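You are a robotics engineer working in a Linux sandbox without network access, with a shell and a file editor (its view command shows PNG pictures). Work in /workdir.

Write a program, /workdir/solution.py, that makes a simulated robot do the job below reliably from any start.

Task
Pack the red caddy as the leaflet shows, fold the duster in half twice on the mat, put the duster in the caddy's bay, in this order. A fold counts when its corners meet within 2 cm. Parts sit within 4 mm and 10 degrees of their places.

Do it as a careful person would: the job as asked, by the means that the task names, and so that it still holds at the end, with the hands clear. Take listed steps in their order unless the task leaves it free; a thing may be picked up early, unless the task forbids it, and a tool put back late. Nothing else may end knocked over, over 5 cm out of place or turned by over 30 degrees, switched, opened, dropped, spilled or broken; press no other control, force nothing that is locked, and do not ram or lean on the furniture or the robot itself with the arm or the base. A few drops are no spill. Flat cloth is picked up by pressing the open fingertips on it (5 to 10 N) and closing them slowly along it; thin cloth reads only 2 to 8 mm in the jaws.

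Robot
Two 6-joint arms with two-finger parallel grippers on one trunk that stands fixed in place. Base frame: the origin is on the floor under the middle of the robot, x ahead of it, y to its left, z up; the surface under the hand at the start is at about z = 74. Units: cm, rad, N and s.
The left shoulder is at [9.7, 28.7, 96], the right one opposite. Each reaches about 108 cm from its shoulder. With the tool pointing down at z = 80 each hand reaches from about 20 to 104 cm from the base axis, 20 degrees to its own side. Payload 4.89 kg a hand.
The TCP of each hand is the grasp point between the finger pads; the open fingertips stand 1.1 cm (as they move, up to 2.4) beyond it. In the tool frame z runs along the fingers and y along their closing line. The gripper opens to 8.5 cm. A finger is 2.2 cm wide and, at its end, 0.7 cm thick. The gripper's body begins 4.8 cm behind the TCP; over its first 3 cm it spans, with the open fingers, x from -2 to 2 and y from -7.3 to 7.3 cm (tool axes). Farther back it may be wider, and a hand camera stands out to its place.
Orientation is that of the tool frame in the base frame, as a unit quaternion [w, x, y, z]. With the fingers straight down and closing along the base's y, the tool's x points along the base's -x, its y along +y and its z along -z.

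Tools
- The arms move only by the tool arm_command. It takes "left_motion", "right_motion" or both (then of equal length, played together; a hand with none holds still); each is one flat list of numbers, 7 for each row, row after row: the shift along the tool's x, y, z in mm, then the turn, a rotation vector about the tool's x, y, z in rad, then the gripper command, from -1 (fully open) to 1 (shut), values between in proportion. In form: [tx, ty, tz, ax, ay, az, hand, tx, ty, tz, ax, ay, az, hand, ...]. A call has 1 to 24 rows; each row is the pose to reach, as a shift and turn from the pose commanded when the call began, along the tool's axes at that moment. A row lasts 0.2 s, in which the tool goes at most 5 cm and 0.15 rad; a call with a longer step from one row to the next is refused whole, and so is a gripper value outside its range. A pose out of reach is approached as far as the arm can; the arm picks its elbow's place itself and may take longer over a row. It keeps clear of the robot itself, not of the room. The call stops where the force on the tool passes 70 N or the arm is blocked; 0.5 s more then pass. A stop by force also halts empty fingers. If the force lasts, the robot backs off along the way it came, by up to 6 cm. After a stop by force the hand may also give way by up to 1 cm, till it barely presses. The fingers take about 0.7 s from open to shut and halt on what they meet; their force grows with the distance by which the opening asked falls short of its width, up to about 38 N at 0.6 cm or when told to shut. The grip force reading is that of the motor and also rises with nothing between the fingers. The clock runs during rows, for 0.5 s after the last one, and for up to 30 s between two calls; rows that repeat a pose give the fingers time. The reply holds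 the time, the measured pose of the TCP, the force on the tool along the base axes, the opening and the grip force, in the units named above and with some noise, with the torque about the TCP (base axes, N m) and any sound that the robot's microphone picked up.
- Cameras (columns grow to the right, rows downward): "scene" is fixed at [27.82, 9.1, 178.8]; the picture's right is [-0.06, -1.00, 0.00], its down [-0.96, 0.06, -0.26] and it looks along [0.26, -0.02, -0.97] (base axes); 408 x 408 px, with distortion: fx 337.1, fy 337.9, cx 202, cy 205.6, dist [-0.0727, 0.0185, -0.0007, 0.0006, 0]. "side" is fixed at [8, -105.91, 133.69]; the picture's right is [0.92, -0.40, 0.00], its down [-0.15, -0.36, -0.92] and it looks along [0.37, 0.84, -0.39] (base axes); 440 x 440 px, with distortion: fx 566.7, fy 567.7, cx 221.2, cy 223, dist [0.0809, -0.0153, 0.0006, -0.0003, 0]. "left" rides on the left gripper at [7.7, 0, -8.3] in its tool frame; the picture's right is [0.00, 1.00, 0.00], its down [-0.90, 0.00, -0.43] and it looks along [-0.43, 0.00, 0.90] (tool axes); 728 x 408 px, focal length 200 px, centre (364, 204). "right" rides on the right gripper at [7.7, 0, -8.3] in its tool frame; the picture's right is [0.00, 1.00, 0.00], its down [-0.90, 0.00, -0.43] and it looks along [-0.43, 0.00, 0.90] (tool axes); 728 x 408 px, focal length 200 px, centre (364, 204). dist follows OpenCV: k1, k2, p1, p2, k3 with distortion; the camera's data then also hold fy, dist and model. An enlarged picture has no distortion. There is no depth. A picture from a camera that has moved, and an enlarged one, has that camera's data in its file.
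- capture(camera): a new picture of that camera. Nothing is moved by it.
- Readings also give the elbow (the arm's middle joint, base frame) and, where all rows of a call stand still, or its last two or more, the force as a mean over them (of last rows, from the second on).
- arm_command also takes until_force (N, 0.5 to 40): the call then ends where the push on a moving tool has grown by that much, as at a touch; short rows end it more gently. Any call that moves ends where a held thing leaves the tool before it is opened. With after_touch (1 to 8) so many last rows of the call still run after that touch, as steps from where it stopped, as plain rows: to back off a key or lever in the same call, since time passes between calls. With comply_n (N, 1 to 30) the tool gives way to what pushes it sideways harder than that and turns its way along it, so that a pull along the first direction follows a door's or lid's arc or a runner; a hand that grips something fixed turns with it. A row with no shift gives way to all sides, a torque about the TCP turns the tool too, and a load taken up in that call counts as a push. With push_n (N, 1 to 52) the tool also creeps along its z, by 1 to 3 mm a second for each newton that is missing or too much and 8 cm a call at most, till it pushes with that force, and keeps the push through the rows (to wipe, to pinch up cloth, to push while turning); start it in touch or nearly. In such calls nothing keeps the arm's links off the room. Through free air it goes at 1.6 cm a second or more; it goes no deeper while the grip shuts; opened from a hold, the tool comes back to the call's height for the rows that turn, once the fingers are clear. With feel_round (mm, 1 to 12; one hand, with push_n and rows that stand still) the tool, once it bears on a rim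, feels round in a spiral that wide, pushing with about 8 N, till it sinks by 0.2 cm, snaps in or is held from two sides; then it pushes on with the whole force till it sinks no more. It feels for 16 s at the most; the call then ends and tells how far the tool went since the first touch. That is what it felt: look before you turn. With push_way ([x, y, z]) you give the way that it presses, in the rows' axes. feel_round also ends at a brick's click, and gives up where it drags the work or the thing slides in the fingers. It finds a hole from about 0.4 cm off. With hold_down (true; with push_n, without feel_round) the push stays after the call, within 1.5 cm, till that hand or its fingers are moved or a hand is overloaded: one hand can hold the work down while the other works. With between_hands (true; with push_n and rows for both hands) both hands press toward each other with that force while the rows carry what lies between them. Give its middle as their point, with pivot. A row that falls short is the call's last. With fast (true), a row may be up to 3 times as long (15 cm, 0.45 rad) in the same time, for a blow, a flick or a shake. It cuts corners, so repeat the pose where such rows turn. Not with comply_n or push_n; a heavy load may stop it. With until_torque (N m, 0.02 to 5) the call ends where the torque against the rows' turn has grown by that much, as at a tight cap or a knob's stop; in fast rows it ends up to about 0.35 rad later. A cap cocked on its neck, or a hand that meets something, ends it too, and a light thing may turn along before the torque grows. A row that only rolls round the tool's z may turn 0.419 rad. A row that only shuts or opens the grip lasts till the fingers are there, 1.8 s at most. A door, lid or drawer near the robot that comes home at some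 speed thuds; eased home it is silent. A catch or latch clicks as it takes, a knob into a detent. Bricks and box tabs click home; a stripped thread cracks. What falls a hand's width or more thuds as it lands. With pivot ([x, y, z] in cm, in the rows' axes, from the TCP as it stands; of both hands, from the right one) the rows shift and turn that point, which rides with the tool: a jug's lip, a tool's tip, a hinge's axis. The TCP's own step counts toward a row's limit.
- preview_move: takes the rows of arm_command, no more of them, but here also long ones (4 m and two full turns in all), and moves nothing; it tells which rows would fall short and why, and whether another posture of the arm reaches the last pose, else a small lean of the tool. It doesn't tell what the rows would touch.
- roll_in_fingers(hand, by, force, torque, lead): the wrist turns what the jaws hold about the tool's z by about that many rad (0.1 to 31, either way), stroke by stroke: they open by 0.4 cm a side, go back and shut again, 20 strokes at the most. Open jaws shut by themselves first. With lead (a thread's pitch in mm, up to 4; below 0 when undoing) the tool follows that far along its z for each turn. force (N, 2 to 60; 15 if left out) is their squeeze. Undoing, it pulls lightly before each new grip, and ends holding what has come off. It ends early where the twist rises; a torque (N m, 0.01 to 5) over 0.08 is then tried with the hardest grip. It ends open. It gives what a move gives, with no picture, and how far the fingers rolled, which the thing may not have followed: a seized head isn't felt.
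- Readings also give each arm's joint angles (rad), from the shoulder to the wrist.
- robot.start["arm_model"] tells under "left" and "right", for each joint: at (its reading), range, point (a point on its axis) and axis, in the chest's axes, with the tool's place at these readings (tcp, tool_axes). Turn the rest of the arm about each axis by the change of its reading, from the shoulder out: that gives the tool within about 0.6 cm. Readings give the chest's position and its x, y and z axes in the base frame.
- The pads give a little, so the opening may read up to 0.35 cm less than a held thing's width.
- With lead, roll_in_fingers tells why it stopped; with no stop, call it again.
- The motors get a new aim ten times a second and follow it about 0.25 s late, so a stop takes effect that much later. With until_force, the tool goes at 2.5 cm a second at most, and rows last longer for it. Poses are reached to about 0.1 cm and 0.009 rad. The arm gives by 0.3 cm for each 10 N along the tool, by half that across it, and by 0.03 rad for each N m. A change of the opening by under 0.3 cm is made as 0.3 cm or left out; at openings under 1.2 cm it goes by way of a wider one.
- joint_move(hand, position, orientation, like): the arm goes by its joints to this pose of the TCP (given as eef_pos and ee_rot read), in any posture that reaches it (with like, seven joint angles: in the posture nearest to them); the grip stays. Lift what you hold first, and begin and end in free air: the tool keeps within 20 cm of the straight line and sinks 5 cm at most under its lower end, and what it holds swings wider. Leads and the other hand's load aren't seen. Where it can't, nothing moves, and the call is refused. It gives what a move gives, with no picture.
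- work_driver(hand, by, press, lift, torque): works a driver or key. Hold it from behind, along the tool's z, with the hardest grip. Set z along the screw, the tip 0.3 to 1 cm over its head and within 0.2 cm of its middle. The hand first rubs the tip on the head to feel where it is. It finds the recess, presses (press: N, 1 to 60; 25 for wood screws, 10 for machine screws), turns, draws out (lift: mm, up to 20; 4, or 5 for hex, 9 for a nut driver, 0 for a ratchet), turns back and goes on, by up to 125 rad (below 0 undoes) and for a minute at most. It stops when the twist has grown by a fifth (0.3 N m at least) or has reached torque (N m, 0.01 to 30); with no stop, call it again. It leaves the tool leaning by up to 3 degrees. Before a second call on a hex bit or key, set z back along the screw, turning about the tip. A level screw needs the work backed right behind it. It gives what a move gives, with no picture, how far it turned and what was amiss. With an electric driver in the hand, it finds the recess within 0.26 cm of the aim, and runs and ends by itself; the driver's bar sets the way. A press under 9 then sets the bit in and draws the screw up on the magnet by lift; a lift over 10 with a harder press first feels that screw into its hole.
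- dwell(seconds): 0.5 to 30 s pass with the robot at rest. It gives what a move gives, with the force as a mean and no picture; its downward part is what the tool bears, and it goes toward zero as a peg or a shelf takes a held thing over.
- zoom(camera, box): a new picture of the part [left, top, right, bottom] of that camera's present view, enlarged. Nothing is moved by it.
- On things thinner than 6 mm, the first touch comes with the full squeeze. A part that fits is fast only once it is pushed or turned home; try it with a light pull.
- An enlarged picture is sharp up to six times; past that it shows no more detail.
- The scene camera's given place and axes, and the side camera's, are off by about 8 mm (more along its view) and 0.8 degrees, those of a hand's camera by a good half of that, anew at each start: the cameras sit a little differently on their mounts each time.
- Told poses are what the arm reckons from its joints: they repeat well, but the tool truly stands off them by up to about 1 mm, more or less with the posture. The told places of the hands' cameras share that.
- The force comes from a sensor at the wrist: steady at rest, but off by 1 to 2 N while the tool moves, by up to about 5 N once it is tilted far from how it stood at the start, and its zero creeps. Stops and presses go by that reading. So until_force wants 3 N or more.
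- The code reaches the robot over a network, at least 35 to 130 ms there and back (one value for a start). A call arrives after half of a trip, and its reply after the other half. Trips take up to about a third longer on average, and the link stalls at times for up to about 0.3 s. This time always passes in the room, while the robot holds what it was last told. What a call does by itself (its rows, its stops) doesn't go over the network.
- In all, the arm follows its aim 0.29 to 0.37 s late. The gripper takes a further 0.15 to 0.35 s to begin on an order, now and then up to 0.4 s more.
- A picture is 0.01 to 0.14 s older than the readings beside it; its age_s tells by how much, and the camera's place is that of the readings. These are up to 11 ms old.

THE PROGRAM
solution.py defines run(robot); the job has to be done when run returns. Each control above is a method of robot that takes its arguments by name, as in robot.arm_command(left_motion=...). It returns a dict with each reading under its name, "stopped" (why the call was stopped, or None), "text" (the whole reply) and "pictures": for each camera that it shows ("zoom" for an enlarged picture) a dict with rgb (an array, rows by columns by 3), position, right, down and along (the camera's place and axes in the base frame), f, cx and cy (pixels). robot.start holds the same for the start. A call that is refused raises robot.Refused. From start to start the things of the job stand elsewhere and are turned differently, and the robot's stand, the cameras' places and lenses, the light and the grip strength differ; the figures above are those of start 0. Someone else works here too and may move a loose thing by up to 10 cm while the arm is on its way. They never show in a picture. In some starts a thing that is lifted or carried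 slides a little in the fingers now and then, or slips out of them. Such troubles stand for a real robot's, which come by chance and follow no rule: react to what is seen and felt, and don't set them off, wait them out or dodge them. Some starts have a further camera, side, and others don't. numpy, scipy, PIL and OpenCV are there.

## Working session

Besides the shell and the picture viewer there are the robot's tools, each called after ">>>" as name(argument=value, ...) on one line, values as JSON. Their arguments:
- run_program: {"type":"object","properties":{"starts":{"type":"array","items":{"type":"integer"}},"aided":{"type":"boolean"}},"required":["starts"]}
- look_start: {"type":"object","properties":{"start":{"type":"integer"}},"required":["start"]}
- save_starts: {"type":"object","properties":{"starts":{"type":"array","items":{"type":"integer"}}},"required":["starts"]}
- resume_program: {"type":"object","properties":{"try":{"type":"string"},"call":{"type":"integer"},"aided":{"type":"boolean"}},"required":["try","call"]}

Start 0 reads:
clock: 0.0
left_eef_pos: [62.78, 44.13, 102.15]
left_ee_rot: [0.0, -0.001, 1.0, 0.0]
left_contact_force: [0.0, 0.0, 0.0]
left_torque: [0.0, 0.0, 0.0]
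left_opening: 8.51
left_finger_force: 0.0
left_joint angles: [-0.276, 0.182, 0.0, 1.684, 1.868, 1.571, -0.274]
left_elbow: [13.61, 43.41, 137.79]
right_eef_pos: [54.92, -11.08, 105.13]
right_ee_rot: [0.0, 0.0, 1.0, 0.0]
right_contact_force: [0.0, 0.0, 0.0]
right_torque: [0.0, 0.0, 0.0]
right_opening: 8.51
right_finger_force: 0.1
right_joint angles: [0.33, 0.19, 0.0, 1.597, 1.787, 1.571, 0.33]
right_elbow: [13.4, -38.71, 137.71]
chest position: [0.02, 0.0, 96.01]
chest axes: [[1.0, 0.0, 0.0], [0.0, 1.0, 0.0], [0.0, 0.0, 1.0]]
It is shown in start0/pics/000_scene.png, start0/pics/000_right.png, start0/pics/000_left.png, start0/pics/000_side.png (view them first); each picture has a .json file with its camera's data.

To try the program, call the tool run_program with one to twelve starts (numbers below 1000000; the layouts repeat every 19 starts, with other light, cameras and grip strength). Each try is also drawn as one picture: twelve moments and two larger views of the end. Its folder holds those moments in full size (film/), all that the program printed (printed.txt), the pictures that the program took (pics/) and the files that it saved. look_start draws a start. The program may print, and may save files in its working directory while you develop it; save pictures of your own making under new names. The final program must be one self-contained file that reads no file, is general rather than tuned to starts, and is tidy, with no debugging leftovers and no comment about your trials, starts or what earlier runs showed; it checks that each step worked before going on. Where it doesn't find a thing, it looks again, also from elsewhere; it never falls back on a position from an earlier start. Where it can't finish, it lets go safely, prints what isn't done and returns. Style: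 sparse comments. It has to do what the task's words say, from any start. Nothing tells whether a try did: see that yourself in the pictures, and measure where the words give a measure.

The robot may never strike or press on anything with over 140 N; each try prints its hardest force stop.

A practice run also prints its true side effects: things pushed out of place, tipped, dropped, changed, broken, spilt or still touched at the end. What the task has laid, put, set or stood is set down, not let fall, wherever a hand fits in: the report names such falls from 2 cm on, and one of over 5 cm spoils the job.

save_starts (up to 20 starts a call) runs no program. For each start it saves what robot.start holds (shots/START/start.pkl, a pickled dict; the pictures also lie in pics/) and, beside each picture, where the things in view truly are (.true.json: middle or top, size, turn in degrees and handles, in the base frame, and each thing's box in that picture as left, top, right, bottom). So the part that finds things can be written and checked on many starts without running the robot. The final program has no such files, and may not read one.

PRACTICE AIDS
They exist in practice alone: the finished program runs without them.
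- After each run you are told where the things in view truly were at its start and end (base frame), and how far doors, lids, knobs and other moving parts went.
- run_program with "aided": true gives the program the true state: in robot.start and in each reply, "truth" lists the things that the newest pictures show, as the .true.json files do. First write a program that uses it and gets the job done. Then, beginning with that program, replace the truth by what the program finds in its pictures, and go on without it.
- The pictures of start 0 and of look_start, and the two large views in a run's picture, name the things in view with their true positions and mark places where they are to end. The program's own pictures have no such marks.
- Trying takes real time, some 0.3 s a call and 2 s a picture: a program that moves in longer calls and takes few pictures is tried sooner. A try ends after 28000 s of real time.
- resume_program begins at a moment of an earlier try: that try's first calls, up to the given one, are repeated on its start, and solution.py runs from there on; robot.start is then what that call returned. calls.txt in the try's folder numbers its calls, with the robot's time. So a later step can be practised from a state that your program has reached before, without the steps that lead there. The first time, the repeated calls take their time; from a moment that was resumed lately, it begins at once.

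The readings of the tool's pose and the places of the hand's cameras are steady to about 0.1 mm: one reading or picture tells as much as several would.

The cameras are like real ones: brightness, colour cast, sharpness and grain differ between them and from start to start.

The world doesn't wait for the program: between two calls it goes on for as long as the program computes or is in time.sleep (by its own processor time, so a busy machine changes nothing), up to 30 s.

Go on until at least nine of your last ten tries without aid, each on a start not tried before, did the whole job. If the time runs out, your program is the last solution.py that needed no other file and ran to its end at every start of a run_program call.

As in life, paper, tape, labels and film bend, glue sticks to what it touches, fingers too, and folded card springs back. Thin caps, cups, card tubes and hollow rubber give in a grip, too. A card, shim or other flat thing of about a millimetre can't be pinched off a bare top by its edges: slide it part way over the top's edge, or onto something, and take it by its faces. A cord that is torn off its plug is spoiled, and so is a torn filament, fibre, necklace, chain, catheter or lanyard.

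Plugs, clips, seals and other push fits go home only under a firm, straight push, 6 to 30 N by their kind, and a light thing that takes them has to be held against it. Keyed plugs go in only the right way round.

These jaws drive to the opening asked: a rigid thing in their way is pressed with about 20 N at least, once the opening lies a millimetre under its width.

```bash
cd /workdir; ls -laR . | head -50; cat start0/pics/*.json | head -150; nproc; free -g; python3 -V
```

```text
.:
total 16
drwxr-xr-x  4 agent agent 4096 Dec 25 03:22 .
drwxr-xr-x 22 root  root  4096 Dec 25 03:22 ..
drwxr-xr-x  2 agent agent 4096 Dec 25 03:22 pics
drwxr-xr-x  3 agent agent 4096 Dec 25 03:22 start0

./pics:
total 8
drwxr-xr-x 2 agent agent 4096 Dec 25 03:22 .
drwxr-xr-x 4 agent agent 4096 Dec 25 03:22 ..

./start0:
total 12
drwxr-xr-x 3 agent agent 4096 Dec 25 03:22 .
drwxr-xr-x 4 agent agent 4096 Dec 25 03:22 ..
drwxr-xr-x 2 agent agent 4096 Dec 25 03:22 pics

./start0/pics:
total 1348
drwxr-xr-x 2 agent agent   4096 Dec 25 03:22 .
drwxr-xr-x 3 agent agent   4096 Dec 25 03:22 ..
-rw-r--r-- 1 agent agent    193 Jan  1  1970 000_left.json
-rw-r--r-- 1 agent agent 385296 Jan  1  1970 000_left.png
-rw-r--r-- 1 agent agent    194 Jan  1  1970 000_right.json
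-rw-r--r-- 1 agent agent 384403 Jan  1  1970 000_right.png
-rw-r--r-- 1 agent agent    273 Jan  1  1970 000_scene.json
-rw-r--r-- 1 agent agent 269577 Jan  1  1970 000_scene.png
-rw-r--r-- 1 agent agent    272 Jan  1  1970 000_side.json
-rw-r--r-- 1 agent agent 309100 Jan  1  1970 000_side.png
{"position": [55.03, 43.98, 110.51], "right": [-0.0026, 1.0, 0.0012], "down": [0.9025, 0.0018, 0.4306], "along": [0.4306, 0.0022, -0.9025], "f": 199.8, "cx": 364.0, "cy": 204.0, "age_s": 0.043}{"position": [47.19, -11.17, 113.44], "right": [-0.0007, 1.0, 0.0006], "down": [0.9027, 0.0004, 0.4301], "along": [0.4301, 0.0008, -0.9027], "f": 199.8, "cx": 364.0, "cy": 204.0, "age_s": 0.012}{"position": [27.82, 9.1, 178.8], "right": [-0.0614, -0.9981, 0.0], "down": [-0.9647, 0.0594, -0.2566], "along": [0.2562, -0.0158, -0.9665], "f": 337.1, "cx": 202.0, "cy": 205.6, "fy": 337.9, "dist": [-0.0727, 0.0185, -0.0007, 0.0006, 0], "model": "radial", "age_s": 0.114}{"position": [8.0, -105.91, 133.69], "right": [0.9174, -0.398, 0.0], "down": [-0.155, -0.3573, -0.921], "along": [0.3666, 0.8449, -0.3895], "f": 566.7, "cx": 221.2, "cy": 223.0, "fy": 567.7, "dist": [0.0809, -0.0153, 0.0006, -0.0003, 0], "model": "radial", "age_s": 0.064}2
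               total        used        free      shared  buff/cache   available
Mem:               3           0           3           0           0           3
Swap:              0           0           0
Python 3.13.15
```

View /workdir/start0/pics/000_scene.png

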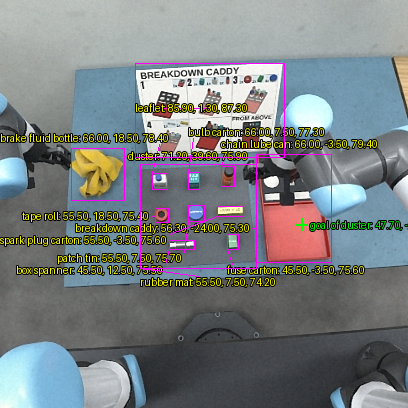

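View /workdir/start0/pics/000_right.png

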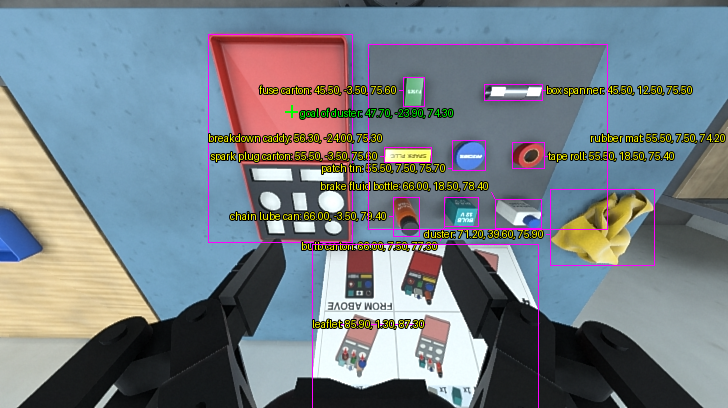

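View /workdir/start0/pics/000_left.png

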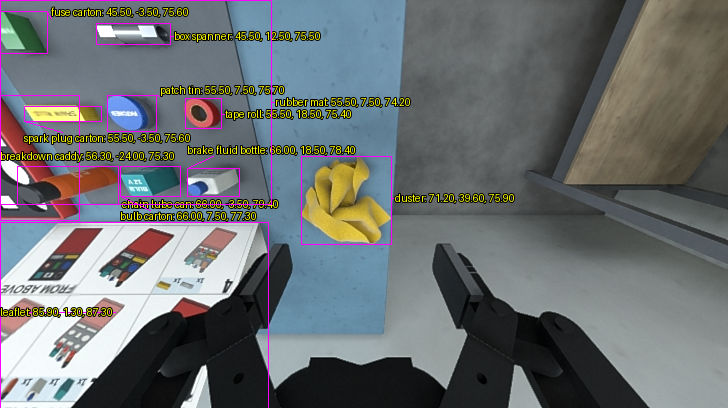

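View /workdir/start0/pics/000_side.png

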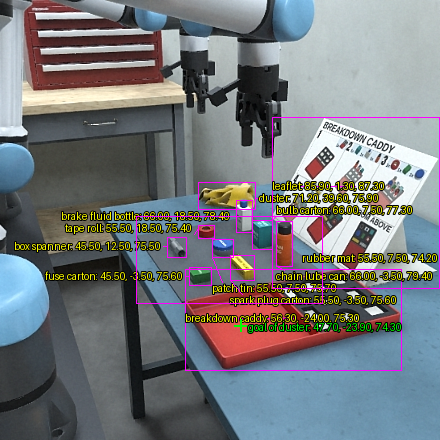

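>>> save_starts(starts=[0,1,2,3,4,5,6,7,8,9,10,11,12,13,14,15,16,17,18])

```text
shots/0: start.pkl, pics/000_scene.true.json, pics/000_right.true.json, pics/000_left.true.json, pics/000_side.true.json
shots/1: start.pkl, pics/000_scene.true.json, pics/000_right.true.json, pics/000_left.true.json, pics/000_side.true.json
shots/2: start.pkl, pics/000_scene.true.json, pics/000_right.true.json, pics/000_left.true.json, pics/000_side.true.json
shots/3: start.pkl, pics/000_scene.true.json, pics/000_right.true.json, pics/000_left.true.json, pics/000_side.true.json
shots/4: start.pkl, pics/000_scene.true.json, pics/000_right.true.json, pics/000_left.true.json, pics/000_side.true.json
shots/5: start.pkl, pics/000_scene.true.json, pics/000_right.true.json, pics/000_left.true.json, pics/000_side.true.json
shots/6: start.pkl, pics/000_scene.true.json, pics/000_right.true.json, pics/000_left.true.json, pics/000_side.true.json
shots/7: start.pkl, pics/000_scene.true.json, pics/000_right.true.json, pics/000_left.true.json, pics/000_side.true.json
shots/8: start.pkl, pics/000_scene.true.json, pics/000_right.true.json, pics/000_left.true.json, pics/000_side.true.json
shots/9: start.pkl, pics/000_scene.true.json, pics/000_right.true.json, pics/000_left.true.json, pics/000_side.true.json
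shots/10: start.pkl, pics/000_scene.true.json, pics/000_right.true.json, pics/000_left.true.json, pics/000_side.true.json
shots/11: start.pkl, pics/000_scene.true.json, pics/000_right.true.json, pics/000_left.true.json, pics/000_side.true.json
shots/12: start.pkl, pics/000_scene.true.json, pics/000_right.true.json, pics/000_left.true.json, pics/000_side.true.json
shots/13: start.pkl, pics/000_scene.true.json, pics/000_right.true.json, pics/000_left.true.json, pics/000_side.true.json
shots/14: start.pkl, pics/000_scene.true.json, pics/000_right.true.json, pics/000_left.true.json, pics/000_side.true.json
shots/15: start.pkl, pics/000_scene.true.json, pics/000_right.true.json, pics/000_left.true.json, pics/000_side.true.json
shots/16: start.pkl, pics/000_scene.true.json, pics/000_right.true.json, pics/000_left.true.json, pics/000_side.true.json
shots/17: start.pkl, pics/000_scene.true.json, pics/000_right.true.json, pics/000_left.true.json, pics/000_side.true.json
shots/18: start.pkl, pics/000_scene.true.json, pics/000_right.true.json, pics/000_left.true.json, pics/000_side.true.json
```

```bash
cd /workdir; ls shots/0 shots/0/pics; cat shots/0/pics/000_scene.true.json; echo; python3 -c "
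import pickle,numpy as np
s=pickle.load(open('shots/0/start.pkl','rb'))
def show(d,ind=0):
    for k,v in d.items():
        if isinstance(v,dict): print(' '*ind,k,':'); show(v,ind+2)
        elif isinstance(v,np.ndarray) and v.size>20: print(' '*ind,k,v.shape,v.dtype)
        else: print(' '*ind,k,repr(v))
show(s)
"; python3 -c "import cv2,scipy,numpy,PIL;print(cv2.__version__,scipy.__version__,numpy.__version__,PIL.__version__)"; pip list 2>/dev/null
```

```text
shots/0:
pics
start.pkl

shots/0/pics:
000_left.json
000_left.png
000_left.true.json
000_right.json
000_right.png
000_right.true.json
000_scene.json
000_scene.png
000_scene.true.json
000_side.json
000_side.png
000_side.true.json
{"time_s": 0.0, "things": [{"name": "breakdown caddy", "centre": [56.3, -24.0, 75.3], "size": [20.0, 36.0, 2.6], "yaw": -90.0, "tilt": 0, "foot_top_z": [74.0, 76.6], "box": [256, 154, 331, 262]}, {"name": "chain lube can", "centre": [66.0, -3.5, 79.4], "size": [3.5, 3.5, 9.8], "yaw": -90.0, "tilt": 0, "foot_top_z": [74.5, 84.3], "box": [221, 166, 234, 186]}, {"name": "brake fluid bottle", "centre": [66.0, 18.5, 78.4], "size": [4.4, 2.8, 7.8], "yaw": -90.0, "tilt": 0, "foot_top_z": [74.5, 82.3], "box": [152, 173, 167, 189]}, {"name": "bulb carton", "centre": [66.0, 7.5, 77.3], "size": [3.6, 3.6, 5.6], "yaw": -90.0, "tilt": 0, "foot_top_z": [74.5, 80.1], "box": [188, 172, 199, 189]}, {"name": "patch tin", "centre": [55.5, 7.5, 75.7], "size": [5.0, 5.0, 2.4], "yaw": -90.0, "tilt": 0, "foot_top_z": [74.5, 76.9], "box": [188, 205, 204, 221]}, {"name": "fuse carton", "centre": [45.5, -3.5, 75.6], "size": [2.6, 4.0, 2.2], "yaw": -90.0, "tilt": 0, "foot_top_z": [74.5, 76.7], "box": [227, 234, 238, 249]}, {"name": "tape roll", "centre": [55.5, 18.5, 75.4], "size": [4.2, 4.2, 1.9], "yaw": -90.0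, "tilt": 0, "foot_top_z": [74.5, 76.4], "box": [155, 208, 168, 222]}, {"name": "spark plug carton", "centre": [55.5, -3.5, 75.6], "size": [8.0, 2.2, 2.2], "yaw": -90.0, "tilt": 0, "foot_top_z": [74.5, 76.7], "box": [217, 206, 243, 216]}, {"name": "box spanner", "centre": [45.5, 12.5, 75.5], "size": [7.6, 2.3, 2.0], "yaw": -90.0, "tilt": 0, "foot_top_z": [74.5, 76.5], "box": [169, 240, 194, 249]}, {"name": "duster", "centre": [71.2, 39.6, 75.9], "corners": [[63.1, 39.2, 74.6], [74.7, 31.2, 74.1], [80.1, 46.2, 76.3], [75.4, 49.8, 74.1]], "top_z": 79.0, "own_corners": [[62.3, 42.9, 74.5], [66.5, 39.5, 74.1], [67.9, 34.3, 75.4], [75.4, 49.8, 74.1]], "lies_open": 0.27, "box": [71, 148, 124, 200]}, {"name": "mat", "top": [55.5, 7.5, 74.5], "size": [36.0, 33.0], "yaw": -90.0}, {"name": "caddy's bay", "top": [47.7, -23.9, 74.3], "size": [19.2, 18.0], "yaw": -90.0}, {"name": "rubber mat", "centre": [55.5, 7.5, 74.2], "size": [36.0, 33.0, 0.5], "yaw": -90.0, "tilt": 0, "foot_top_z": [74.0, 74.5], "box": [140, 164, 256, 268]}, {"name": "leaflet", "centre": [85.9, 1.3, 87.3], "size": [42.0, 19.3, 26.5], "yaw": -90.0, "tilt": 0, "foot_top_z": [74.0, 100.5], "box": [135, 63, 284, 157]}]}
 stopped None
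 text 'clock: 0.0\nleft_eef_pos: [62.78, 44.13, 102.15]\nleft_ee_rot: [0.0, -0.001, 1.0, 0.0]\nleft_contact_force: [0.0, 0.0, 0.0]\nleft_torque: [0.0, 0.0, 0.0]\nleft_opening: 8.51\nleft_finger_force: 0.0\nleft_joint angles: [-0.276, 0.182, 0.0, 1.684, 1.868, 1.571, -0.274]\nleft_elbow: [13.61, 43.41, 137.79]\nright_eef_pos: [54.92, -11.08, 105.13]\nright_ee_rot: [0.0, 0.0, 1.0, 0.0]\nright_contact_force: [0.0, 0.0, 0.0]\nright_torque: [0.0, 0.0, 0.0]\nright_opening: 8.51\nright_finger_force: 0.1\nright_joint angles: [0.33, 0.19, 0.0, 1.597, 1.787, 1.571, 0.33]\nright_elbow: [13.4, -38.71, 137.71]\nchest position: [0.02, 0.0, 96.01]\nchest axes: [[1.0, 0.0, 0.0], [0.0, 1.0, 0.0], [0.0, 0.0, 1.0]]'
 clock 0.0
 left_eef_pos [62.78, 44.13, 102.15]
 left_ee_rot [0.0, -0.001, 1.0, 0.0]
 left_contact_force [0.0, 0.0, 0.0]
 left_torque [0.0, 0.0, 0.0]
 left_opening 8.51
 left_finger_force 0.0
 left_joint angles [-0.276, 0.182, 0.0, 1.684, 1.868, 1.571, -0.274]
 left_elbow [13.61, 43.41, 137.79]
 right_eef_pos [54.92, -11.08, 105.13]
 right_ee_rot [0.0, 0.0, 1.0, 0.0]
 right_contact_force [0.0, 0.0, 0.0]
 right_torque [0.0, 0.0, 0.0]
 right_opening 8.51
 right_finger_force 0.1
 right_joint angles [0.33, 0.19, 0.0, 1.597, 1.787, 1.571, 0.33]
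 right_elbow [13.4, -38.71, 137.71]
 chest position [0.02, 0.0, 96.01]
 chest axes [[1.0, 0.0, 0.0], [0.0, 1.0, 0.0], [0.0, 0.0, 1.0]]
 pictures :
   scene :
     position array([ 27.82,   9.1 , 178.8 ])
     right array([-0.0614, -0.9981,  0.    ])
     down array([-0.9647,  0.0594, -0.2566])
     along array([ 0.2562, -0.0158, -0.9665])
     f 337.1
     cx 202.0
     cy 205.6
     fy 337.9
     dist array([-0.0727,  0.0185, -0.0007,  0.0006,  0.    ])
     model 'radial'
     age_s 0.114
     rgb (408, 408, 3) uint8
   right :
     position array([ 47.19, -11.17, 113.44])
     right array([-7.e-04,  1.e+00,  6.e-04])
     down array([9.027e-01, 4.000e-04, 4.301e-01])
     along array([ 4.301e-01,  8.000e-04, -9.027e-01])
     f 199.8
     cx 364.0
     cy 204.0
     age_s 0.012
     rgb (408, 728, 3) uint8
   left :
     position array([ 55.03,  43.98, 110.51])
     right array([-0.0026,  1.    ,  0.0012])
     down array([0.9025, 0.0018, 0.4306])
     along array([ 0.4306,  0.0022, -0.9025])
     f 199.8
     cx 364.0
     cy 204.0
     age_s 0.043
     rgb (408, 728, 3) uint8
   side :
     position array([   8.  , -105.91,  133.69])
     right array([ 0.9174, -0.398 ,  0.    ])
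     down array([-0.155 , -0.3573, -0.921 ])
     along array([ 0.3666,  0.8449, -0.3895])
     f 566.7
     cx 221.2
     cy 223.0
     fy 567.7
     dist array([ 0.0809, -0.0153,  0.0006, -0.0003,  0.    ])
     model 'radial'
     age_s 0.064
     rgb (440, 440, 3) uint8
 arm_model :
   left :
     at [-0.27559, 0.18239, 0.0, 1.68424, 1.8668, 1.57097, -0.27332]
     range [[-2.96706, 2.96706], [-1.65806, 1.95477], [0.0, 0.0], [0.03491, 2.86234], [-1.15192, 4.76475], [-2.96706, 2.96706], [-3.05433, 3.05433]]
     point [[6.0, 42.0, 0.0], [9.76, 28.72, 0.0], [9.76, 28.72, 0.0], [13.61, 43.42, 41.8], [49.69, 53.63, 30.37], [53.14, 41.41, 30.37], [62.77, 44.13, 20.37]]
     axis [[0.0, 0.0, -1.0], [-0.2721, 0.9623, 0.0], [0.0, 0.0, 0.0], [-0.2721, 0.9623, 0.0], [0.2721, -0.9623, 0.0], [0.9623, 0.2721, 0.0002], [-0.0001, -0.0002, 1.0]]
     slides [False, False, False, False, False, False, False]
     tcp [62.77, 44.13, 6.16]
     tool_axes [[-1.0, -0.0022, -0.0001], [-0.0022, 1.0, 0.0002], [0.0001, 0.0002, -1.0]]
   right :
     at [0.33004, 0.18989, 0.0, 1.59698, 1.78652, 1.57115, 0.32969]
     range [[-2.96706, 2.96706], [-1.65806, 1.95477], [0.0, 0.0], [0.03491, 2.86234], [-1.15192, 4.76475], [-2.96706, 2.96706], [-3.05433, 3.05433]]
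     point [[6.0, -42.0, 0.0], [1.53, -28.94, 0.0], [1.53, -28.94, 0.0], [13.37, -38.74, 41.74], [49.59, -26.33, 33.33], [45.47, -14.31, 33.33], [54.93, -11.08, 23.32]]
     axis [[0.0, 0.0, 1.0], [-0.3241, 0.946, 0.0], [0.0, 0.0, 0.0], [-0.3241, 0.946, 0.0], [0.3241, -0.946, 0.0], [-0.946, -0.3241, 0.0004], [-0.0003, -0.0004, -1.0]]
     slides [False, False, False, False, False, False, False]
     tcp [54.92, -11.08, 9.12]
     tool_axes [[-1.0, -0.0004, 0.0003], [-0.0004, 1.0, -0.0004], [-0.0003, -0.0004, -1.0]]
4.12.0 1.16.1 2.3.5 12.3.0
```

```bash
cd /workdir; mkdir -p w; cat > w/mont.py <<'E'
import pickle,numpy as np,cv2,json
ims=[]
for i in range(19):
    s=pickle.load(open(f'shots/{i}/start.pkl','rb'))
    im=s['pictures']['scene']['rgb'][:,:,::-1].copy()
    cv2.putText(im,str(i),(5,20),0,0.7,(0,0,255),2)
    ims.append(im)
    print(i,s['left_eef_pos'],s['right_eef_pos'],s['chest position'],list(s['pictures']),s['pictures']['scene']['position'],s['pictures']['scene']['f'])
ims.append(np.zeros_like(ims[0]))
cv2.imwrite('w/m1.png',np.vstack([np.hstack(ims[i*4:i*4+4]) for i in range(3)]))
cv2.imwrite('w/m2.png',np.vstack([np.hstack(ims[i*4:i*4+4]) for i in range(3,5)]))
for i in range(19):
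    t=json.load(open(f'shots/{i}/pics/000_scene.true.json'))
    print('---',i)
    for th in t['things']:
        print('  ',th['name'],th.get('centre',th.get('top')),th.get('size'),th.get('yaw'),th.get('lies_open',''),th.get('own_corners',''))
E
python3 w/mont.py
```

```text
0 [62.78, 44.13, 102.15] [54.92, -11.08, 105.13] [0.02, 0.0, 96.01] ['scene', 'right', 'left', 'side'] [ 27.82   9.1  178.8 ] 337.1
1 [54.82, 11.73, 102.62] [57.71, -26.6, 104.26] [-0.01, 0.01, 96.02] ['scene', 'right', 'left', 'side'] [ 69.86 -18.99 214.76] 482.5
2 [67.83, 35.29, 104.13] [64.79, -21.44, 107.3] [0.01, -0.01, 96.0] ['scene', 'right', 'left', 'side'] [ 25.85  10.45 178.46] 289.3
3 [61.75, 25.37, 101.77] [56.67, -18.97, 100.41] [-0.01, 0.01, 96.0] ['scene', 'right', 'left', 'side'] [ 34.07  -6.31 212.61] 503.5
4 [61.76, 15.59, 100.88] [50.59, -35.13, 104.97] [0.01, -0.01, 96.01] ['scene', 'right', 'left', 'side'] [ 54.69 -54.87 210.85] 503.5
5 [58.26, 34.38, 106.19] [54.16, -14.48, 99.4] [-0.0, -0.01, 96.03] ['scene', 'right', 'left', 'side'] [ 24.83  -1.82 211.73] 503.0
6 [70.74, 30.08, 98.99] [56.1, -23.42, 98.82] [-0.01, 0.0, 96.01] ['scene', 'right', 'left', 'side'] [ 41.66 -13.72 178.83] 352.7
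7 [54.74, 24.27, 105.7] [53.95, -15.26, 106.49] [0.01, 0.01, 95.99] ['scene', 'right', 'left', 'side'] [ 37.65   2.93 179.6 ] 354.8
8 [67.52, 22.72, 98.86] [68.37, -34.56, 98.71] [-0.01, 0.0, 96.0] ['scene', 'right', 'left', 'side'] [ 29.61   8.73 175.77] 317.5
9 [62.41, 17.11, 105.39] [69.3, -31.66, 99.55] [-0.0, -0.02, 96.0] ['scene', 'right', 'left', 'side'] [ 77.26 -49.95 173.88] 331.6
10 [70.98, 34.45, 103.51] [58.48, -19.87, 102.54] [0.01, 0.01, 95.99] ['scene', 'right', 'left', 'side'] [ 74.2  -17.61 214.49] 437.8
11 [67.86, 37.24, 104.68] [54.78, -11.79, 107.94] [0.01, 0.0, 95.99] ['scene', 'right', 'left', 'side'] [ 37.94   5.44 180.59] 388.0
12 [57.07, 29.8, 105.85] [52.39, -19.89, 108.44] [0.01, 0.0, 95.98] ['scene', 'right', 'left', 'side'] [ 25.39  10.96 176.79] 342.4
13 [53.88, 15.62, 103.47] [65.68, -26.54, 107.59] [0.01, 0.01, 95.99] ['scene', 'right', 'left', 'side'] [ 47.87  11.33 176.64] 327.7
14 [58.69, 32.8, 107.53] [67.7, -22.8, 104.33] [0.0, -0.0, 96.0] ['scene', 'right', 'left', 'side'] [ 39.94  -9.22 178.97] 337.2
15 [71.09, 36.5, 103.02] [62.02, -28.19, 105.1] [0.01, -0.01, 96.01] ['scene', 'right', 'left', 'side'] [ 37.94   8.3  176.13] 313.9
16 [67.33, 37.97, 98.38] [58.43, -24.24, 108.53] [0.01, -0.01, 96.0] ['scene', 'right', 'left', 'side'] [ 37.11  -8.06 180.64] 327.7
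17 [61.78, 23.63, 99.12] [52.25, -20.31, 104.9] [0.01, -0.0, 96.01] ['scene', 'right', 'left', 'side'] [ 41.3  -13.13 178.78] 372.9
18 [64.83, 31.66, 102.55] [66.58, -19.76, 98.7] [0.01, -0.01, 96.0] ['scene', 'right', 'left', 'side'] [ 31.6  -24.45 209.86] 479.3
--- 0
   breakdown caddy [56.3, -24.0, 75.3] [20.0, 36.0, 2.6] -90.0  
   chain lube can [66.0, -3.5, 79.4] [3.5, 3.5, 9.8] -90.0  
   brake fluid bottle [66.0, 18.5, 78.4] [4.4, 2.8, 7.8] -90.0  
   bulb carton [66.0, 7.5, 77.3] [3.6, 3.6, 5.6] -90.0  
   patch tin [55.5, 7.5, 75.7] [5.0, 5.0, 2.4] -90.0  
   fuse carton [45.5, -3.5, 75.6] [2.6, 4.0, 2.2] -90.0  
   tape roll [55.5, 18.5, 75.4] [4.2, 4.2, 1.9] -90.0  
   spark plug carton [55.5, -3.5, 75.6] [8.0, 2.2, 2.2] -90.0  
   box spanner [45.5, 12.5, 75.5] [7.6, 2.3, 2.0] -90.0  
   duster [71.2, 39.6, 75.9] None None 0.27 [[62.3, 42.9, 74.5], [66.5, 39.5, 74.1], [67.9, 34.3, 75.4], [75.4, 49.8, 74.1]]
   mat [55.5, 7.5, 74.5] [36.0, 33.0] -90.0  
   caddy's bay [47.7, -23.9, 74.3] [19.2, 18.0] -90.0  
   rubber mat [55.5, 7.5, 74.2] [36.0, 33.0, 0.5] -90.0  
   leaflet [85.9, 1.3, 87.3] [42.0, 19.3, 26.5] -90.0  
--- 1
   breakdown caddy [55.0, -39.9, 75.3] [20.0, 36.0, 2.6] -90.0  
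   chain lube can [64.7, -18.7, 79.4] [3.5, 3.5, 9.8] -90.0  
   brake fluid bottle [64.5, 3.3, 78.4] [4.4, 2.8, 7.8] -90.0  
   bulb carton [64.6, -7.7, 77.3] [3.6, 3.6, 5.6] -90.0  
   patch tin [54.1, -7.8, 75.7] [5.0, 5.0, 2.4] -90.0  
   fuse carton [44.2, -18.9, 75.6] [2.6, 4.0, 2.2] -90.0  
   tape roll [54.0, 3.2, 75.4] [4.2, 4.2, 1.9] -90.0  
   spark plug carton [54.2, -18.8, 75.6] [8.0, 2.2, 2.2] -90.0  
   box spanner [44.0, -2.9, 75.5] [7.6, 2.3, 2.0] -90.0  
   duster [71.8, 25.6, 75.9] None None 0.25 [[65.6, 32.8, 75.6], [69.7, 25.7, 74.1], [67.7, 20.9, 74.8], [77.0, 33.2, 74.1]]
   mat [54.1, -7.8, 74.5] [36.0, 33.0] -90.0  
   caddy's bay [46.4, -39.9, 74.3] [19.2, 18.0] -90.0  
   rubber mat [54.1, -7.8, 74.2] [36.0, 33.0, 0.5] -90.0  
   leaflet [85.7, -12.3, 87.3] [42.0, 19.3, 26.5] -91.0  
--- 2
   breakdown caddy [49.9, -32.5, 75.3] [20.0, 36.0, 2.6] -91.0  
   chain lube can [61.0, -13.5, 79.4] [3.5, 3.5, 9.8] -90.0  
   brake fluid bottle [61.0, 8.5, 78.4] [4.4, 2.8, 7.8] -90.0  
   bulb carton [61.0, -2.5, 77.3] [3.6, 3.6, 5.6] -90.0  
   patch tin [50.5, -2.5, 75.7] [5.0, 5.0, 2.4] -90.0  
   fuse carton [40.5, -13.5, 75.6] [2.6, 4.0, 2.2] -90.0  
   tape roll [50.5, 8.5, 75.4] [4.2, 4.2, 1.9] -90.0  
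   spark plug carton [50.5, -13.5, 75.6] [8.0, 2.2, 2.2] -90.0  
   box spanner [40.5, 2.5, 75.5] [7.6, 2.3, 2.0] -90.0  
   duster [63.1, 28.6, 75.9] None None 0.25 [[56.5, 35.2, 75.5], [61.1, 28.3, 74.1], [57.8, 23.9, 74.4], [68.7, 35.8, 74.1]]
   mat [50.5, -2.5, 74.5] [36.0, 33.0] -90.0  
   caddy's bay [41.3, -32.4, 74.3] [19.2, 18.0] -91.0  
   leaflet [81.0, -8.5, 87.3] [42.0, 19.3, 26.5] -92.0  
   rubber mat [50.5, -2.5, 74.2] [36.0, 33.0, 0.5] -90.0  
--- 3
   breakdown caddy [70.0, -34.3, 75.3] [20.0, 36.0, 2.6] -86.0  
   chain lube can [81.0, -13.5, 79.4] [3.5, 3.5, 9.8] -90.0  
   brake fluid bottle [81.0, 8.5, 78.4] [4.4, 2.8, 7.8] -90.0  
   bulb carton [81.0, -2.5, 77.3] [3.6, 3.6, 5.6] -90.0  
   patch tin [70.5, -2.5, 75.7] [5.0, 5.0, 2.4] -90.0  
   fuse carton [60.5, -13.5, 75.6] [2.6, 4.0, 2.2] -90.0  
   tape roll [70.5, 8.5, 75.4] [4.2, 4.2, 1.9] -90.0  
   spark plug carton [70.5, -13.5, 75.6] [8.0, 2.2, 2.2] -90.0  
   box spanner [60.5, 2.5, 75.5] [7.6, 2.3, 2.0] -90.0  
   duster [78.6, 28.3, 75.8] None None 0.27 [[70.7, 33.3, 76.7], [76.2, 28.5, 74.2], [73.7, 23.4, 74.6], [85.8, 36.0, 74.1]]
   mat [70.5, -2.5, 74.5] [36.0, 33.0] -90.0  
   caddy's bay [61.4, -34.9, 74.3] [19.2, 18.0] -86.0  
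   rubber mat [70.5, -2.5, 74.2] [36.0, 33.0, 0.5] -90.0  
--- 4
   breakdown caddy [94.8, -37.3, 75.3] [20.0, 36.0, 2.6] -41.0  
   chain lube can [88.0, -15.9, 79.4] [3.5, 3.5, 9.8] -45.0  
   brake fluid bottle [72.5, -0.4, 78.4] [4.4, 2.8, 7.8] -45.0  
   bulb carton [80.3, -8.1, 77.3] [3.6, 3.6, 5.6] -45.0  
   patch tin [72.8, -15.6, 75.7] [5.0, 5.0, 2.4] -45.0  
   fuse carton [73.5, -30.4, 75.6] [2.6, 4.0, 2.2] -45.0  
   tape roll [65.1, -7.8, 75.4] [4.2, 4.2, 1.9] -45.0  
   spark plug carton [80.6, -23.3, 75.6] [8.0, 2.2, 2.2] -45.0  
   box spanner [62.2, -19.1, 75.5] [7.6, 2.3, 2.0] -45.0  
   duster [57.4, 15.4, 75.8] None None 0.25 [[49.0, 14.5, 76.1], [55.9, 13.0, 74.1], [56.9, 7.4, 74.1], [58.7, 25.1, 74.1]]
   mat [72.8, -15.6, 74.5] [36.0, 33.0] -45.0  
   caddy's bay [89.1, -43.8, 74.3] [19.2, 18.0] -41.0  
   rubber mat [72.8, -15.6, 74.2] [36.0, 33.0, 0.5] -45.0  
   leaflet [99.3, 0.5, 87.3] [42.0, 19.3, 26.5] -46.0  
--- 5
   breakdown caddy [60.2, -28.7, 75.3] [20.0, 36.0, 2.6] -90.0  
   chain lube can [71.0, -8.5, 79.4] [3.5, 3.5, 9.8] -90.0  
   brake fluid bottle [71.0, 13.5, 78.4] [4.4, 2.8, 7.8] -90.0  
   bulb carton [71.0, 2.5, 77.3] [3.6, 3.6, 5.6] -90.0  
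   patch tin [60.5, 2.5, 75.7] [5.0, 5.0, 2.4] -90.0  
   fuse carton [50.5, -8.5, 75.6] [2.6, 4.0, 2.2] -90.0  
   tape roll [60.5, 13.5, 75.4] [4.2, 4.2, 1.9] -90.0  
   spark plug carton [60.5, -8.5, 75.6] [8.0, 2.2, 2.2] -90.0  
   box spanner [50.5, 7.5, 75.5] [7.6, 2.3, 2.0] -90.0  
   duster [76.6, 35.6, 75.8] None None 0.29 [[68.4, 39.9, 76.0], [74.2, 35.1, 74.1], [72.6, 29.3, 75.3], [81.1, 46.1, 74.0]]
   mat [60.5, 2.5, 74.5] [36.0, 33.0] -90.0  
   caddy's bay [51.6, -28.7, 74.3] [19.2, 18.0] -90.0  
   rubber mat [60.5, 2.5, 74.2] [36.0, 33.0, 0.5] -90.0  
   leaflet [91.2, -1.6, 87.3] [42.0, 19.3, 26.5] -85.0  
--- 6
   breakdown caddy [70.2, -39.2, 75.3] [20.0, 36.0, 2.6] -92.0  
   chain lube can [81.0, -18.5, 79.4] [3.5, 3.5, 9.8] -90.0  
   brake fluid bottle [81.0, 3.5, 78.4] [4.4, 2.8, 7.8] -90.0  
   bulb carton [81.0, -7.5, 77.3] [3.6, 3.6, 5.6] -90.0  
   patch tin [70.5, -7.5, 75.7] [5.0, 5.0, 2.4] -90.0  
   fuse carton [60.5, -18.5, 75.6] [2.6, 4.0, 2.2] -90.0  
   tape roll [70.5, 3.5, 75.4] [4.2, 4.2, 1.9] -90.0  
   spark plug carton [70.5, -18.5, 75.6] [8.0, 2.2, 2.2] -90.0  
   box spanner [60.5, -2.5, 75.5] [7.6, 2.3, 2.0] -90.0  
   duster [86.0, 26.5, 75.9] None None 0.26 [[78.4, 31.8, 75.6], [84.0, 25.6, 74.1], [84.3, 19.1, 78.2], [90.0, 36.2, 73.9]]
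   mat [70.5, -7.5, 74.5] [36.0, 33.0] -90.0  
   caddy's bay [61.7, -38.9, 74.3] [19.2, 18.0] -92.0  
   rubber mat [70.5, -7.5, 74.2] [36.0, 33.0, 0.5] -90.0  
--- 7
   breakdown caddy [61.5, -28.5, 75.3] [20.0, 36.0, 2.6] -90.0  
   chain lube can [71.0, -8.5, 79.4] [3.5, 3.5, 9.8] -90.0  
   brake fluid bottle [71.0, 13.5, 78.4] [4.4, 2.8, 7.8] -90.0  
   bulb carton [71.0, 2.5, 77.3] [3.6, 3.6, 5.6] -90.0  
   patch tin [60.5, 2.5, 75.7] [5.0, 5.0, 2.4] -90.0  
   fuse carton [50.5, -8.5, 75.6] [2.6, 4.0, 2.2] -90.0  
   tape roll [60.5, 13.5, 75.4] [4.2, 4.2, 1.9] -90.0  
   spark plug carton [60.5, -8.5, 75.6] [8.0, 2.2, 2.2] -90.0  
   box spanner [50.5, 7.5, 75.5] [7.6, 2.3, 2.0] -90.0  
   duster [77.4, 34.6, 76.0] None None 0.24 [[70.3, 40.4, 75.8], [75.2, 34.4, 74.3], [72.9, 29.0, 74.1], [83.1, 41.6, 74.1]]
   mat [60.5, 2.5, 74.5] [36.0, 33.0] -90.0  
   caddy's bay [52.9, -28.5, 74.3] [19.2, 18.0] -90.0  
   rubber mat [60.5, 2.5, 74.2] [36.0, 33.0, 0.5] -90.0  
--- 8
   breakdown caddy [59.8, -34.3, 75.3] [20.0, 36.0, 2.6] -90.0  
   chain lube can [71.0, -13.5, 79.4] [3.5, 3.5, 9.8] -90.0  
   brake fluid bottle [71.0, 8.5, 78.4] [4.4, 2.8, 7.8] -90.0  
   bulb carton [71.0, -2.5, 77.3] [3.6, 3.6, 5.6] -90.0  
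   patch tin [60.5, -2.5, 75.7] [5.0, 5.0, 2.4] -90.0  
   fuse carton [50.5, -13.5, 75.6] [2.6, 4.0, 2.2] -90.0  
   tape roll [60.5, 8.5, 75.4] [4.2, 4.2, 1.9] -90.0  
   spark plug carton [60.5, -13.5, 75.6] [8.0, 2.2, 2.2] -90.0  
   box spanner [50.5, 2.5, 75.5] [7.6, 2.3, 2.0] -90.0  
   duster [70.9, 31.8, 76.0] None None 0.24 [[62.8, 33.5, 76.2], [68.0, 30.8, 74.1], [69.2, 24.9, 74.7], [73.6, 41.0, 73.9]]
   mat [60.5, -2.5, 74.5] [36.0, 33.0] -90.0  
   caddy's bay [51.2, -34.3, 74.3] [19.2, 18.0] -90.0  
   rubber mat [60.5, -2.5, 74.2] [36.0, 33.0, 0.5] -90.0  
   leaflet [90.9, -7.8, 87.3] [42.0, 19.3, 26.5] -89.0  
--- 9
   breakdown caddy [101.9, -31.6, 75.3] [20.0, 36.0, 2.6] -43.0  
   chain lube can [95.1, -8.8, 79.4] [3.5, 3.5, 9.8] -45.0  
   brake fluid bottle [79.5, 6.7, 78.4] [4.4, 2.8, 7.8] -45.0  
   bulb carton [87.3, -1.1, 77.3] [3.6, 3.6, 5.6] -45.0  
   patch tin [79.9, -8.5, 75.7] [5.0, 5.0, 2.4] -45.0  
   fuse carton [80.6, -23.3, 75.6] [2.6, 4.0, 2.2] -45.0  
   tape roll [72.1, -0.7, 75.4] [4.2, 4.2, 1.9] -45.0  
   spark plug carton [87.7, -16.3, 75.6] [8.0, 2.2, 2.2] -45.0  
   box spanner [69.3, -12.0, 75.5] [7.6, 2.3, 2.0] -45.0  
   duster [65.4, 25.5, 75.8] None None 0.28 [[56.1, 24.4, 76.3], [64.1, 23.5, 74.1], [67.5, 18.3, 74.7], [62.7, 35.4, 74.0]]
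   mat [79.9, -8.5, 74.5] [36.0, 33.0] -45.0  
   caddy's bay [96.0, -37.9, 74.3] [19.2, 18.0] -43.0  
   rubber mat [79.9, -8.5, 74.2] [36.0, 33.0, 0.5] -45.0  
--- 10
   breakdown caddy [65.7, -28.6, 75.3] [20.0, 36.0, 2.6] -88.0  
   chain lube can [76.0, -8.5, 79.4] [3.5, 3.5, 9.8] -90.0  
   brake fluid bottle [76.0, 13.5, 78.4] [4.4, 2.8, 7.8] -90.0  
   bulb carton [76.0, 2.5, 77.3] [3.6, 3.6, 5.6] -90.0  
   patch tin [65.5, 2.5, 75.7] [5.0, 5.0, 2.4] -90.0  
   fuse carton [55.5, -8.5, 75.6] [2.6, 4.0, 2.2] -90.0  
   tape roll [65.5, 13.5, 75.4] [4.2, 4.2, 1.9] -90.0  
   spark plug carton [65.5, -8.5, 75.6] [8.0, 2.2, 2.2] -90.0  
   box spanner [55.5, 7.5, 75.5] [7.6, 2.3, 2.0] -90.0  
   duster [80.2, 34.2, 76.0] None None 0.29 [[75.9, 44.9, 74.1], [78.5, 35.0, 74.1], [76.0, 28.8, 74.3], [84.8, 44.1, 74.1]]
   mat [65.5, 2.5, 74.5] [36.0, 33.0] -90.0  
   caddy's bay [57.1, -28.9, 74.3] [19.2, 18.0] -88.0  
   rubber mat [65.5, 2.5, 74.2] [36.0, 33.0, 0.5] -90.0  
   leaflet [95.5, -3.0, 87.3] [42.0, 19.3, 26.5] -90.0  
--- 11
   breakdown caddy [59.5, -23.7, 75.3] [20.0, 36.0, 2.6] -92.0  
   chain lube can [69.9, -3.6, 79.4] [3.5, 3.5, 9.8] -90.0  
   brake fluid bottle [69.8, 18.4, 78.4] [4.4, 2.8, 7.8] -90.0  
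   bulb carton [69.8, 7.4, 77.3] [3.6, 3.6, 5.6] -90.0  
   patch tin [59.3, 7.3, 75.7] [5.0, 5.0, 2.4] -90.0  
   fuse carton [49.4, -3.7, 75.6] [2.6, 4.0, 2.2] -90.0  
   tape roll [59.3, 18.3, 75.4] [4.2, 4.2, 1.9] -90.0  
   spark plug carton [59.4, -3.7, 75.6] [8.0, 2.2, 2.2] -90.0  
   box spanner [49.3, 12.3, 75.5] [7.6, 2.3, 2.0] -90.0  
   duster [75.3, 39.5, 76.0] None None 0.28 [[68.7, 46.4, 75.6], [72.9, 40.0, 74.1], [71.0, 34.6, 74.4], [81.7, 48.0, 74.1]]
   mat [59.3, 7.3, 74.5] [36.0, 33.0] -90.0  
   caddy's bay [50.9, -23.4, 74.3] [19.2, 18.0] -92.0  
   rubber mat [59.3, 7.3, 74.2] [36.0, 33.0, 0.5] -90.0  
   leaflet [89.5, 0.8, 87.3] [42.0, 19.3, 26.5] -90.0  
--- 12
   breakdown caddy [61.5, -28.5, 75.3] [20.0, 36.0, 2.6] -90.0  
   chain lube can [71.0, -8.5, 79.4] [3.5, 3.5, 9.8] -90.0  
   brake fluid bottle [71.0, 13.5, 78.4] [4.4, 2.8, 7.8] -90.0  
   bulb carton [71.0, 2.5, 77.3] [3.6, 3.6, 5.6] -90.0  
   patch tin [60.5, 2.5, 75.7] [5.0, 5.0, 2.4] -90.0  
   fuse carton [50.5, -8.5, 75.6] [2.6, 4.0, 2.2] -90.0  
   tape roll [60.5, 13.5, 75.4] [4.2, 4.2, 1.9] -90.0  
   spark plug carton [60.5, -8.5, 75.6] [8.0, 2.2, 2.2] -90.0  
   box spanner [50.5, 7.5, 75.5] [7.6, 2.3, 2.0] -90.0  
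   duster [68.4, 32.7, 76.0] None None 0.25 [[61.1, 38.5, 76.4], [66.5, 33.4, 74.1], [64.0, 27.6, 74.1], [74.8, 40.3, 74.1]]
   mat [60.5, 2.5, 74.5] [36.0, 33.0] -90.0  
   caddy's bay [52.9, -28.5, 74.3] [19.2, 18.0] -90.0  
   rubber mat [60.5, 2.5, 74.2] [36.0, 33.0, 0.5] -90.0  
--- 13
   breakdown caddy [76.5, -38.5, 75.3] [20.0, 36.0, 2.6] -90.0  
   chain lube can [86.0, -18.5, 79.4] [3.5, 3.5, 9.8] -90.0  
   brake fluid bottle [86.0, 3.5, 78.4] [4.4, 2.8, 7.8] -90.0  
   bulb carton [86.0, -7.5, 77.3] [3.6, 3.6, 5.6] -90.0  
   patch tin [75.5, -7.5, 75.7] [5.0, 5.0, 2.4] -90.0  
   fuse carton [65.5, -18.5, 75.6] [2.6, 4.0, 2.2] -90.0  
   tape roll [75.5, 3.5, 75.4] [4.2, 4.2, 1.9] -90.0  
   spark plug carton [75.5, -18.5, 75.6] [8.0, 2.2, 2.2] -90.0  
   box spanner [65.5, -2.5, 75.5] [7.6, 2.3, 2.0] -90.0  
   duster [92.3, 24.4, 76.0] None None 0.29 [[85.7, 31.3, 75.3], [90.9, 24.9, 74.2], [88.4, 19.4, 77.6], [97.4, 33.9, 74.1]]
   mat [75.5, -7.5, 74.5] [36.0, 33.0] -90.0  
   caddy's bay [67.9, -38.5, 74.3] [19.2, 18.0] -90.0  
   rubber mat [75.5, -7.5, 74.2] [36.0, 33.0, 0.5] -90.0  
--- 14
   breakdown caddy [66.5, -23.5, 75.3] [20.0, 36.0, 2.6] -90.0  
   chain lube can [74.3, -4.5, 79.4] [3.5, 3.5, 9.8] -92.0  
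   brake fluid bottle [75.2, 17.5, 78.4] [4.4, 2.8, 7.8] -92.0  
   bulb carton [74.8, 6.5, 77.3] [3.6, 3.6, 5.6] -92.0  
   patch tin [64.3, 6.9, 75.7] [5.0, 5.0, 2.4] -92.0  
   fuse carton [53.8, -3.6, 75.6] [2.6, 4.0, 2.2] -92.0  
   tape roll [64.8, 17.9, 75.4] [4.2, 4.2, 1.9] -92.0  
   spark plug carton [63.8, -4.1, 75.6] [8.0, 2.2, 2.2] -92.0  
   box spanner [54.5, 12.3, 75.5] [7.6, 2.3, 2.0] -92.0  
   duster [82.8, 41.7, 75.8] None None 0.28 [[74.4, 44.3, 74.8], [80.2, 41.4, 74.1], [80.6, 36.0, 75.6], [85.3, 52.6, 72.8]]
   mat [64.3, 6.9, 74.5] [36.0, 33.0] -92.0  
   caddy's bay [57.9, -23.5, 74.3] [19.2, 18.0] -90.0  
   rubber mat [64.3, 6.9, 74.2] [36.0, 33.0, 0.5] -92.0  
   leaflet [95.6, 2.2, 87.3] [42.0, 19.3, 26.5] -90.0  
--- 15
   breakdown caddy [76.5, -33.5, 75.3] [20.0, 36.0, 2.6] -90.0  
   chain lube can [84.2, -14.3, 79.4] [3.5, 3.5, 9.8] -91.0  
   brake fluid bottle [84.6, 7.7, 78.4] [4.4, 2.8, 7.8] -91.0  
   bulb carton [84.4, -3.3, 77.3] [3.6, 3.6, 5.6] -91.0  
   patch tin [73.9, -3.1, 75.7] [5.0, 5.0, 2.4] -91.0  
   fuse carton [63.7, -14.0, 75.6] [2.6, 4.0, 2.2] -91.0  
   tape roll [74.1, 7.9, 75.4] [4.2, 4.2, 1.9] -91.0  
   spark plug carton [73.7, -14.1, 75.6] [8.0, 2.2, 2.2] -91.0  
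   box spanner [64.0, 2.0, 75.5] [7.6, 2.3, 2.0] -91.0  
   duster [92.2, 29.2, 75.9] None None 0.27 [[85.7, 37.6, 76.6], [89.5, 28.8, 74.1], [88.2, 23.4, 74.1], [97.1, 37.8, 74.1]]
   mat [73.9, -3.1, 74.5] [36.0, 33.0] -91.0  
   caddy's bay [67.9, -33.5, 74.3] [19.2, 18.0] -90.0  
   rubber mat [73.9, -3.1, 74.2] [36.0, 33.0, 0.5] -91.0  
--- 16
   breakdown caddy [61.3, -28.7, 75.3] [20.0, 36.0, 2.6] -89.0  
   chain lube can [71.0, -8.5, 79.4] [3.5, 3.5, 9.8] -90.0  
   brake fluid bottle [71.0, 13.5, 78.4] [4.4, 2.8, 7.8] -90.0  
   bulb carton [71.0, 2.5, 77.3] [3.6, 3.6, 5.6] -90.0  
   patch tin [60.5, 2.5, 75.7] [5.0, 5.0, 2.4] -90.0  
   fuse carton [50.5, -8.5, 75.6] [2.6, 4.0, 2.2] -90.0  
   tape roll [60.5, 13.5, 75.4] [4.2, 4.2, 1.9] -90.0  
   spark plug carton [60.5, -8.5, 75.6] [8.0, 2.2, 2.2] -90.0  
   box spanner [50.5, 7.5, 75.5] [7.6, 2.3, 2.0] -90.0  
   duster [79.4, 33.5, 75.9] None None 0.29 [[70.7, 35.2, 75.9], [77.1, 34.2, 74.1], [76.8, 27.7, 76.3], [83.7, 44.7, 74.1]]
   mat [60.5, 2.5, 74.5] [36.0, 33.0] -90.0  
   caddy's bay [52.7, -28.8, 74.3] [19.2, 18.0] -89.0  
   rubber mat [60.5, 2.5, 74.2] [36.0, 33.0, 0.5] -90.0  
--- 17
   breakdown caddy [70.4, -34.8, 75.3] [20.0, 36.0, 2.6] -85.0  
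   chain lube can [81.0, -13.5, 79.4] [3.5, 3.5, 9.8] -90.0  
   brake fluid bottle [81.0, 8.5, 78.4] [4.4, 2.8, 7.8] -90.0  
   bulb carton [81.0, -2.5, 77.3] [3.6, 3.6, 5.6] -90.0  
   patch tin [70.5, -2.5, 75.7] [5.0, 5.0, 2.4] -90.0  
   fuse carton [60.5, -13.5, 75.6] [2.6, 4.0, 2.2] -90.0  
   tape roll [70.5, 8.5, 75.4] [4.2, 4.2, 1.9] -90.0  
   spark plug carton [70.5, -13.5, 75.6] [8.0, 2.2, 2.2] -90.0  
   box spanner [60.5, 2.5, 75.5] [7.6, 2.3, 2.0] -90.0  
   duster [86.6, 29.7, 75.9] None None 0.3 [[81.5, 40.1, 74.3], [84.6, 30.6, 74.1], [82.0, 24.4, 76.6], [90.9, 39.0, 74.1]]
   mat [70.5, -2.5, 74.5] [36.0, 33.0] -90.0  
   caddy's bay [61.9, -35.5, 74.3] [19.2, 18.0] -85.0  
   rubber mat [70.5, -2.5, 74.2] [36.0, 33.0, 0.5] -90.0  
--- 18
   breakdown caddy [70.8, -29.0, 75.3] [20.0, 36.0, 2.6] -93.0  
   chain lube can [81.0, -8.5, 79.4] [3.5, 3.5, 9.8] -90.0  
   brake fluid bottle [81.0, 13.5, 78.4] [4.4, 2.8, 7.8] -90.0  
   bulb carton [81.0, 2.5, 77.3] [3.6, 3.6, 5.6] -90.0  
   patch tin [70.5, 2.5, 75.7] [5.0, 5.0, 2.4] -90.0  
   fuse carton [60.5, -8.5, 75.6] [2.6, 4.0, 2.2] -90.0  
   tape roll [70.5, 13.5, 75.4] [4.2, 4.2, 1.9] -90.0  
   spark plug carton [70.5, -8.5, 75.6] [8.0, 2.2, 2.2] -90.0  
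   box spanner [60.5, 7.5, 75.5] [7.6, 2.3, 2.0] -90.0  
   duster [84.7, 35.7, 76.0] None None 0.26 [[74.9, 38.7, 74.8], [82.6, 35.5, 74.1], [81.9, 29.7, 74.1], [90.3, 44.6, 74.1]]
   mat [70.5, 2.5, 74.5] [36.0, 33.0] -90.0  
   caddy's bay [62.3, -28.6, 74.3] [19.2, 18.0] -93.0  
   rubber mat [70.5, 2.5, 74.2] [36.0, 33.0, 0.5] -90.0  
   leaflet [100.5, -3.0, 87.3] [42.0, 19.3, 26.5] -90.0  
```

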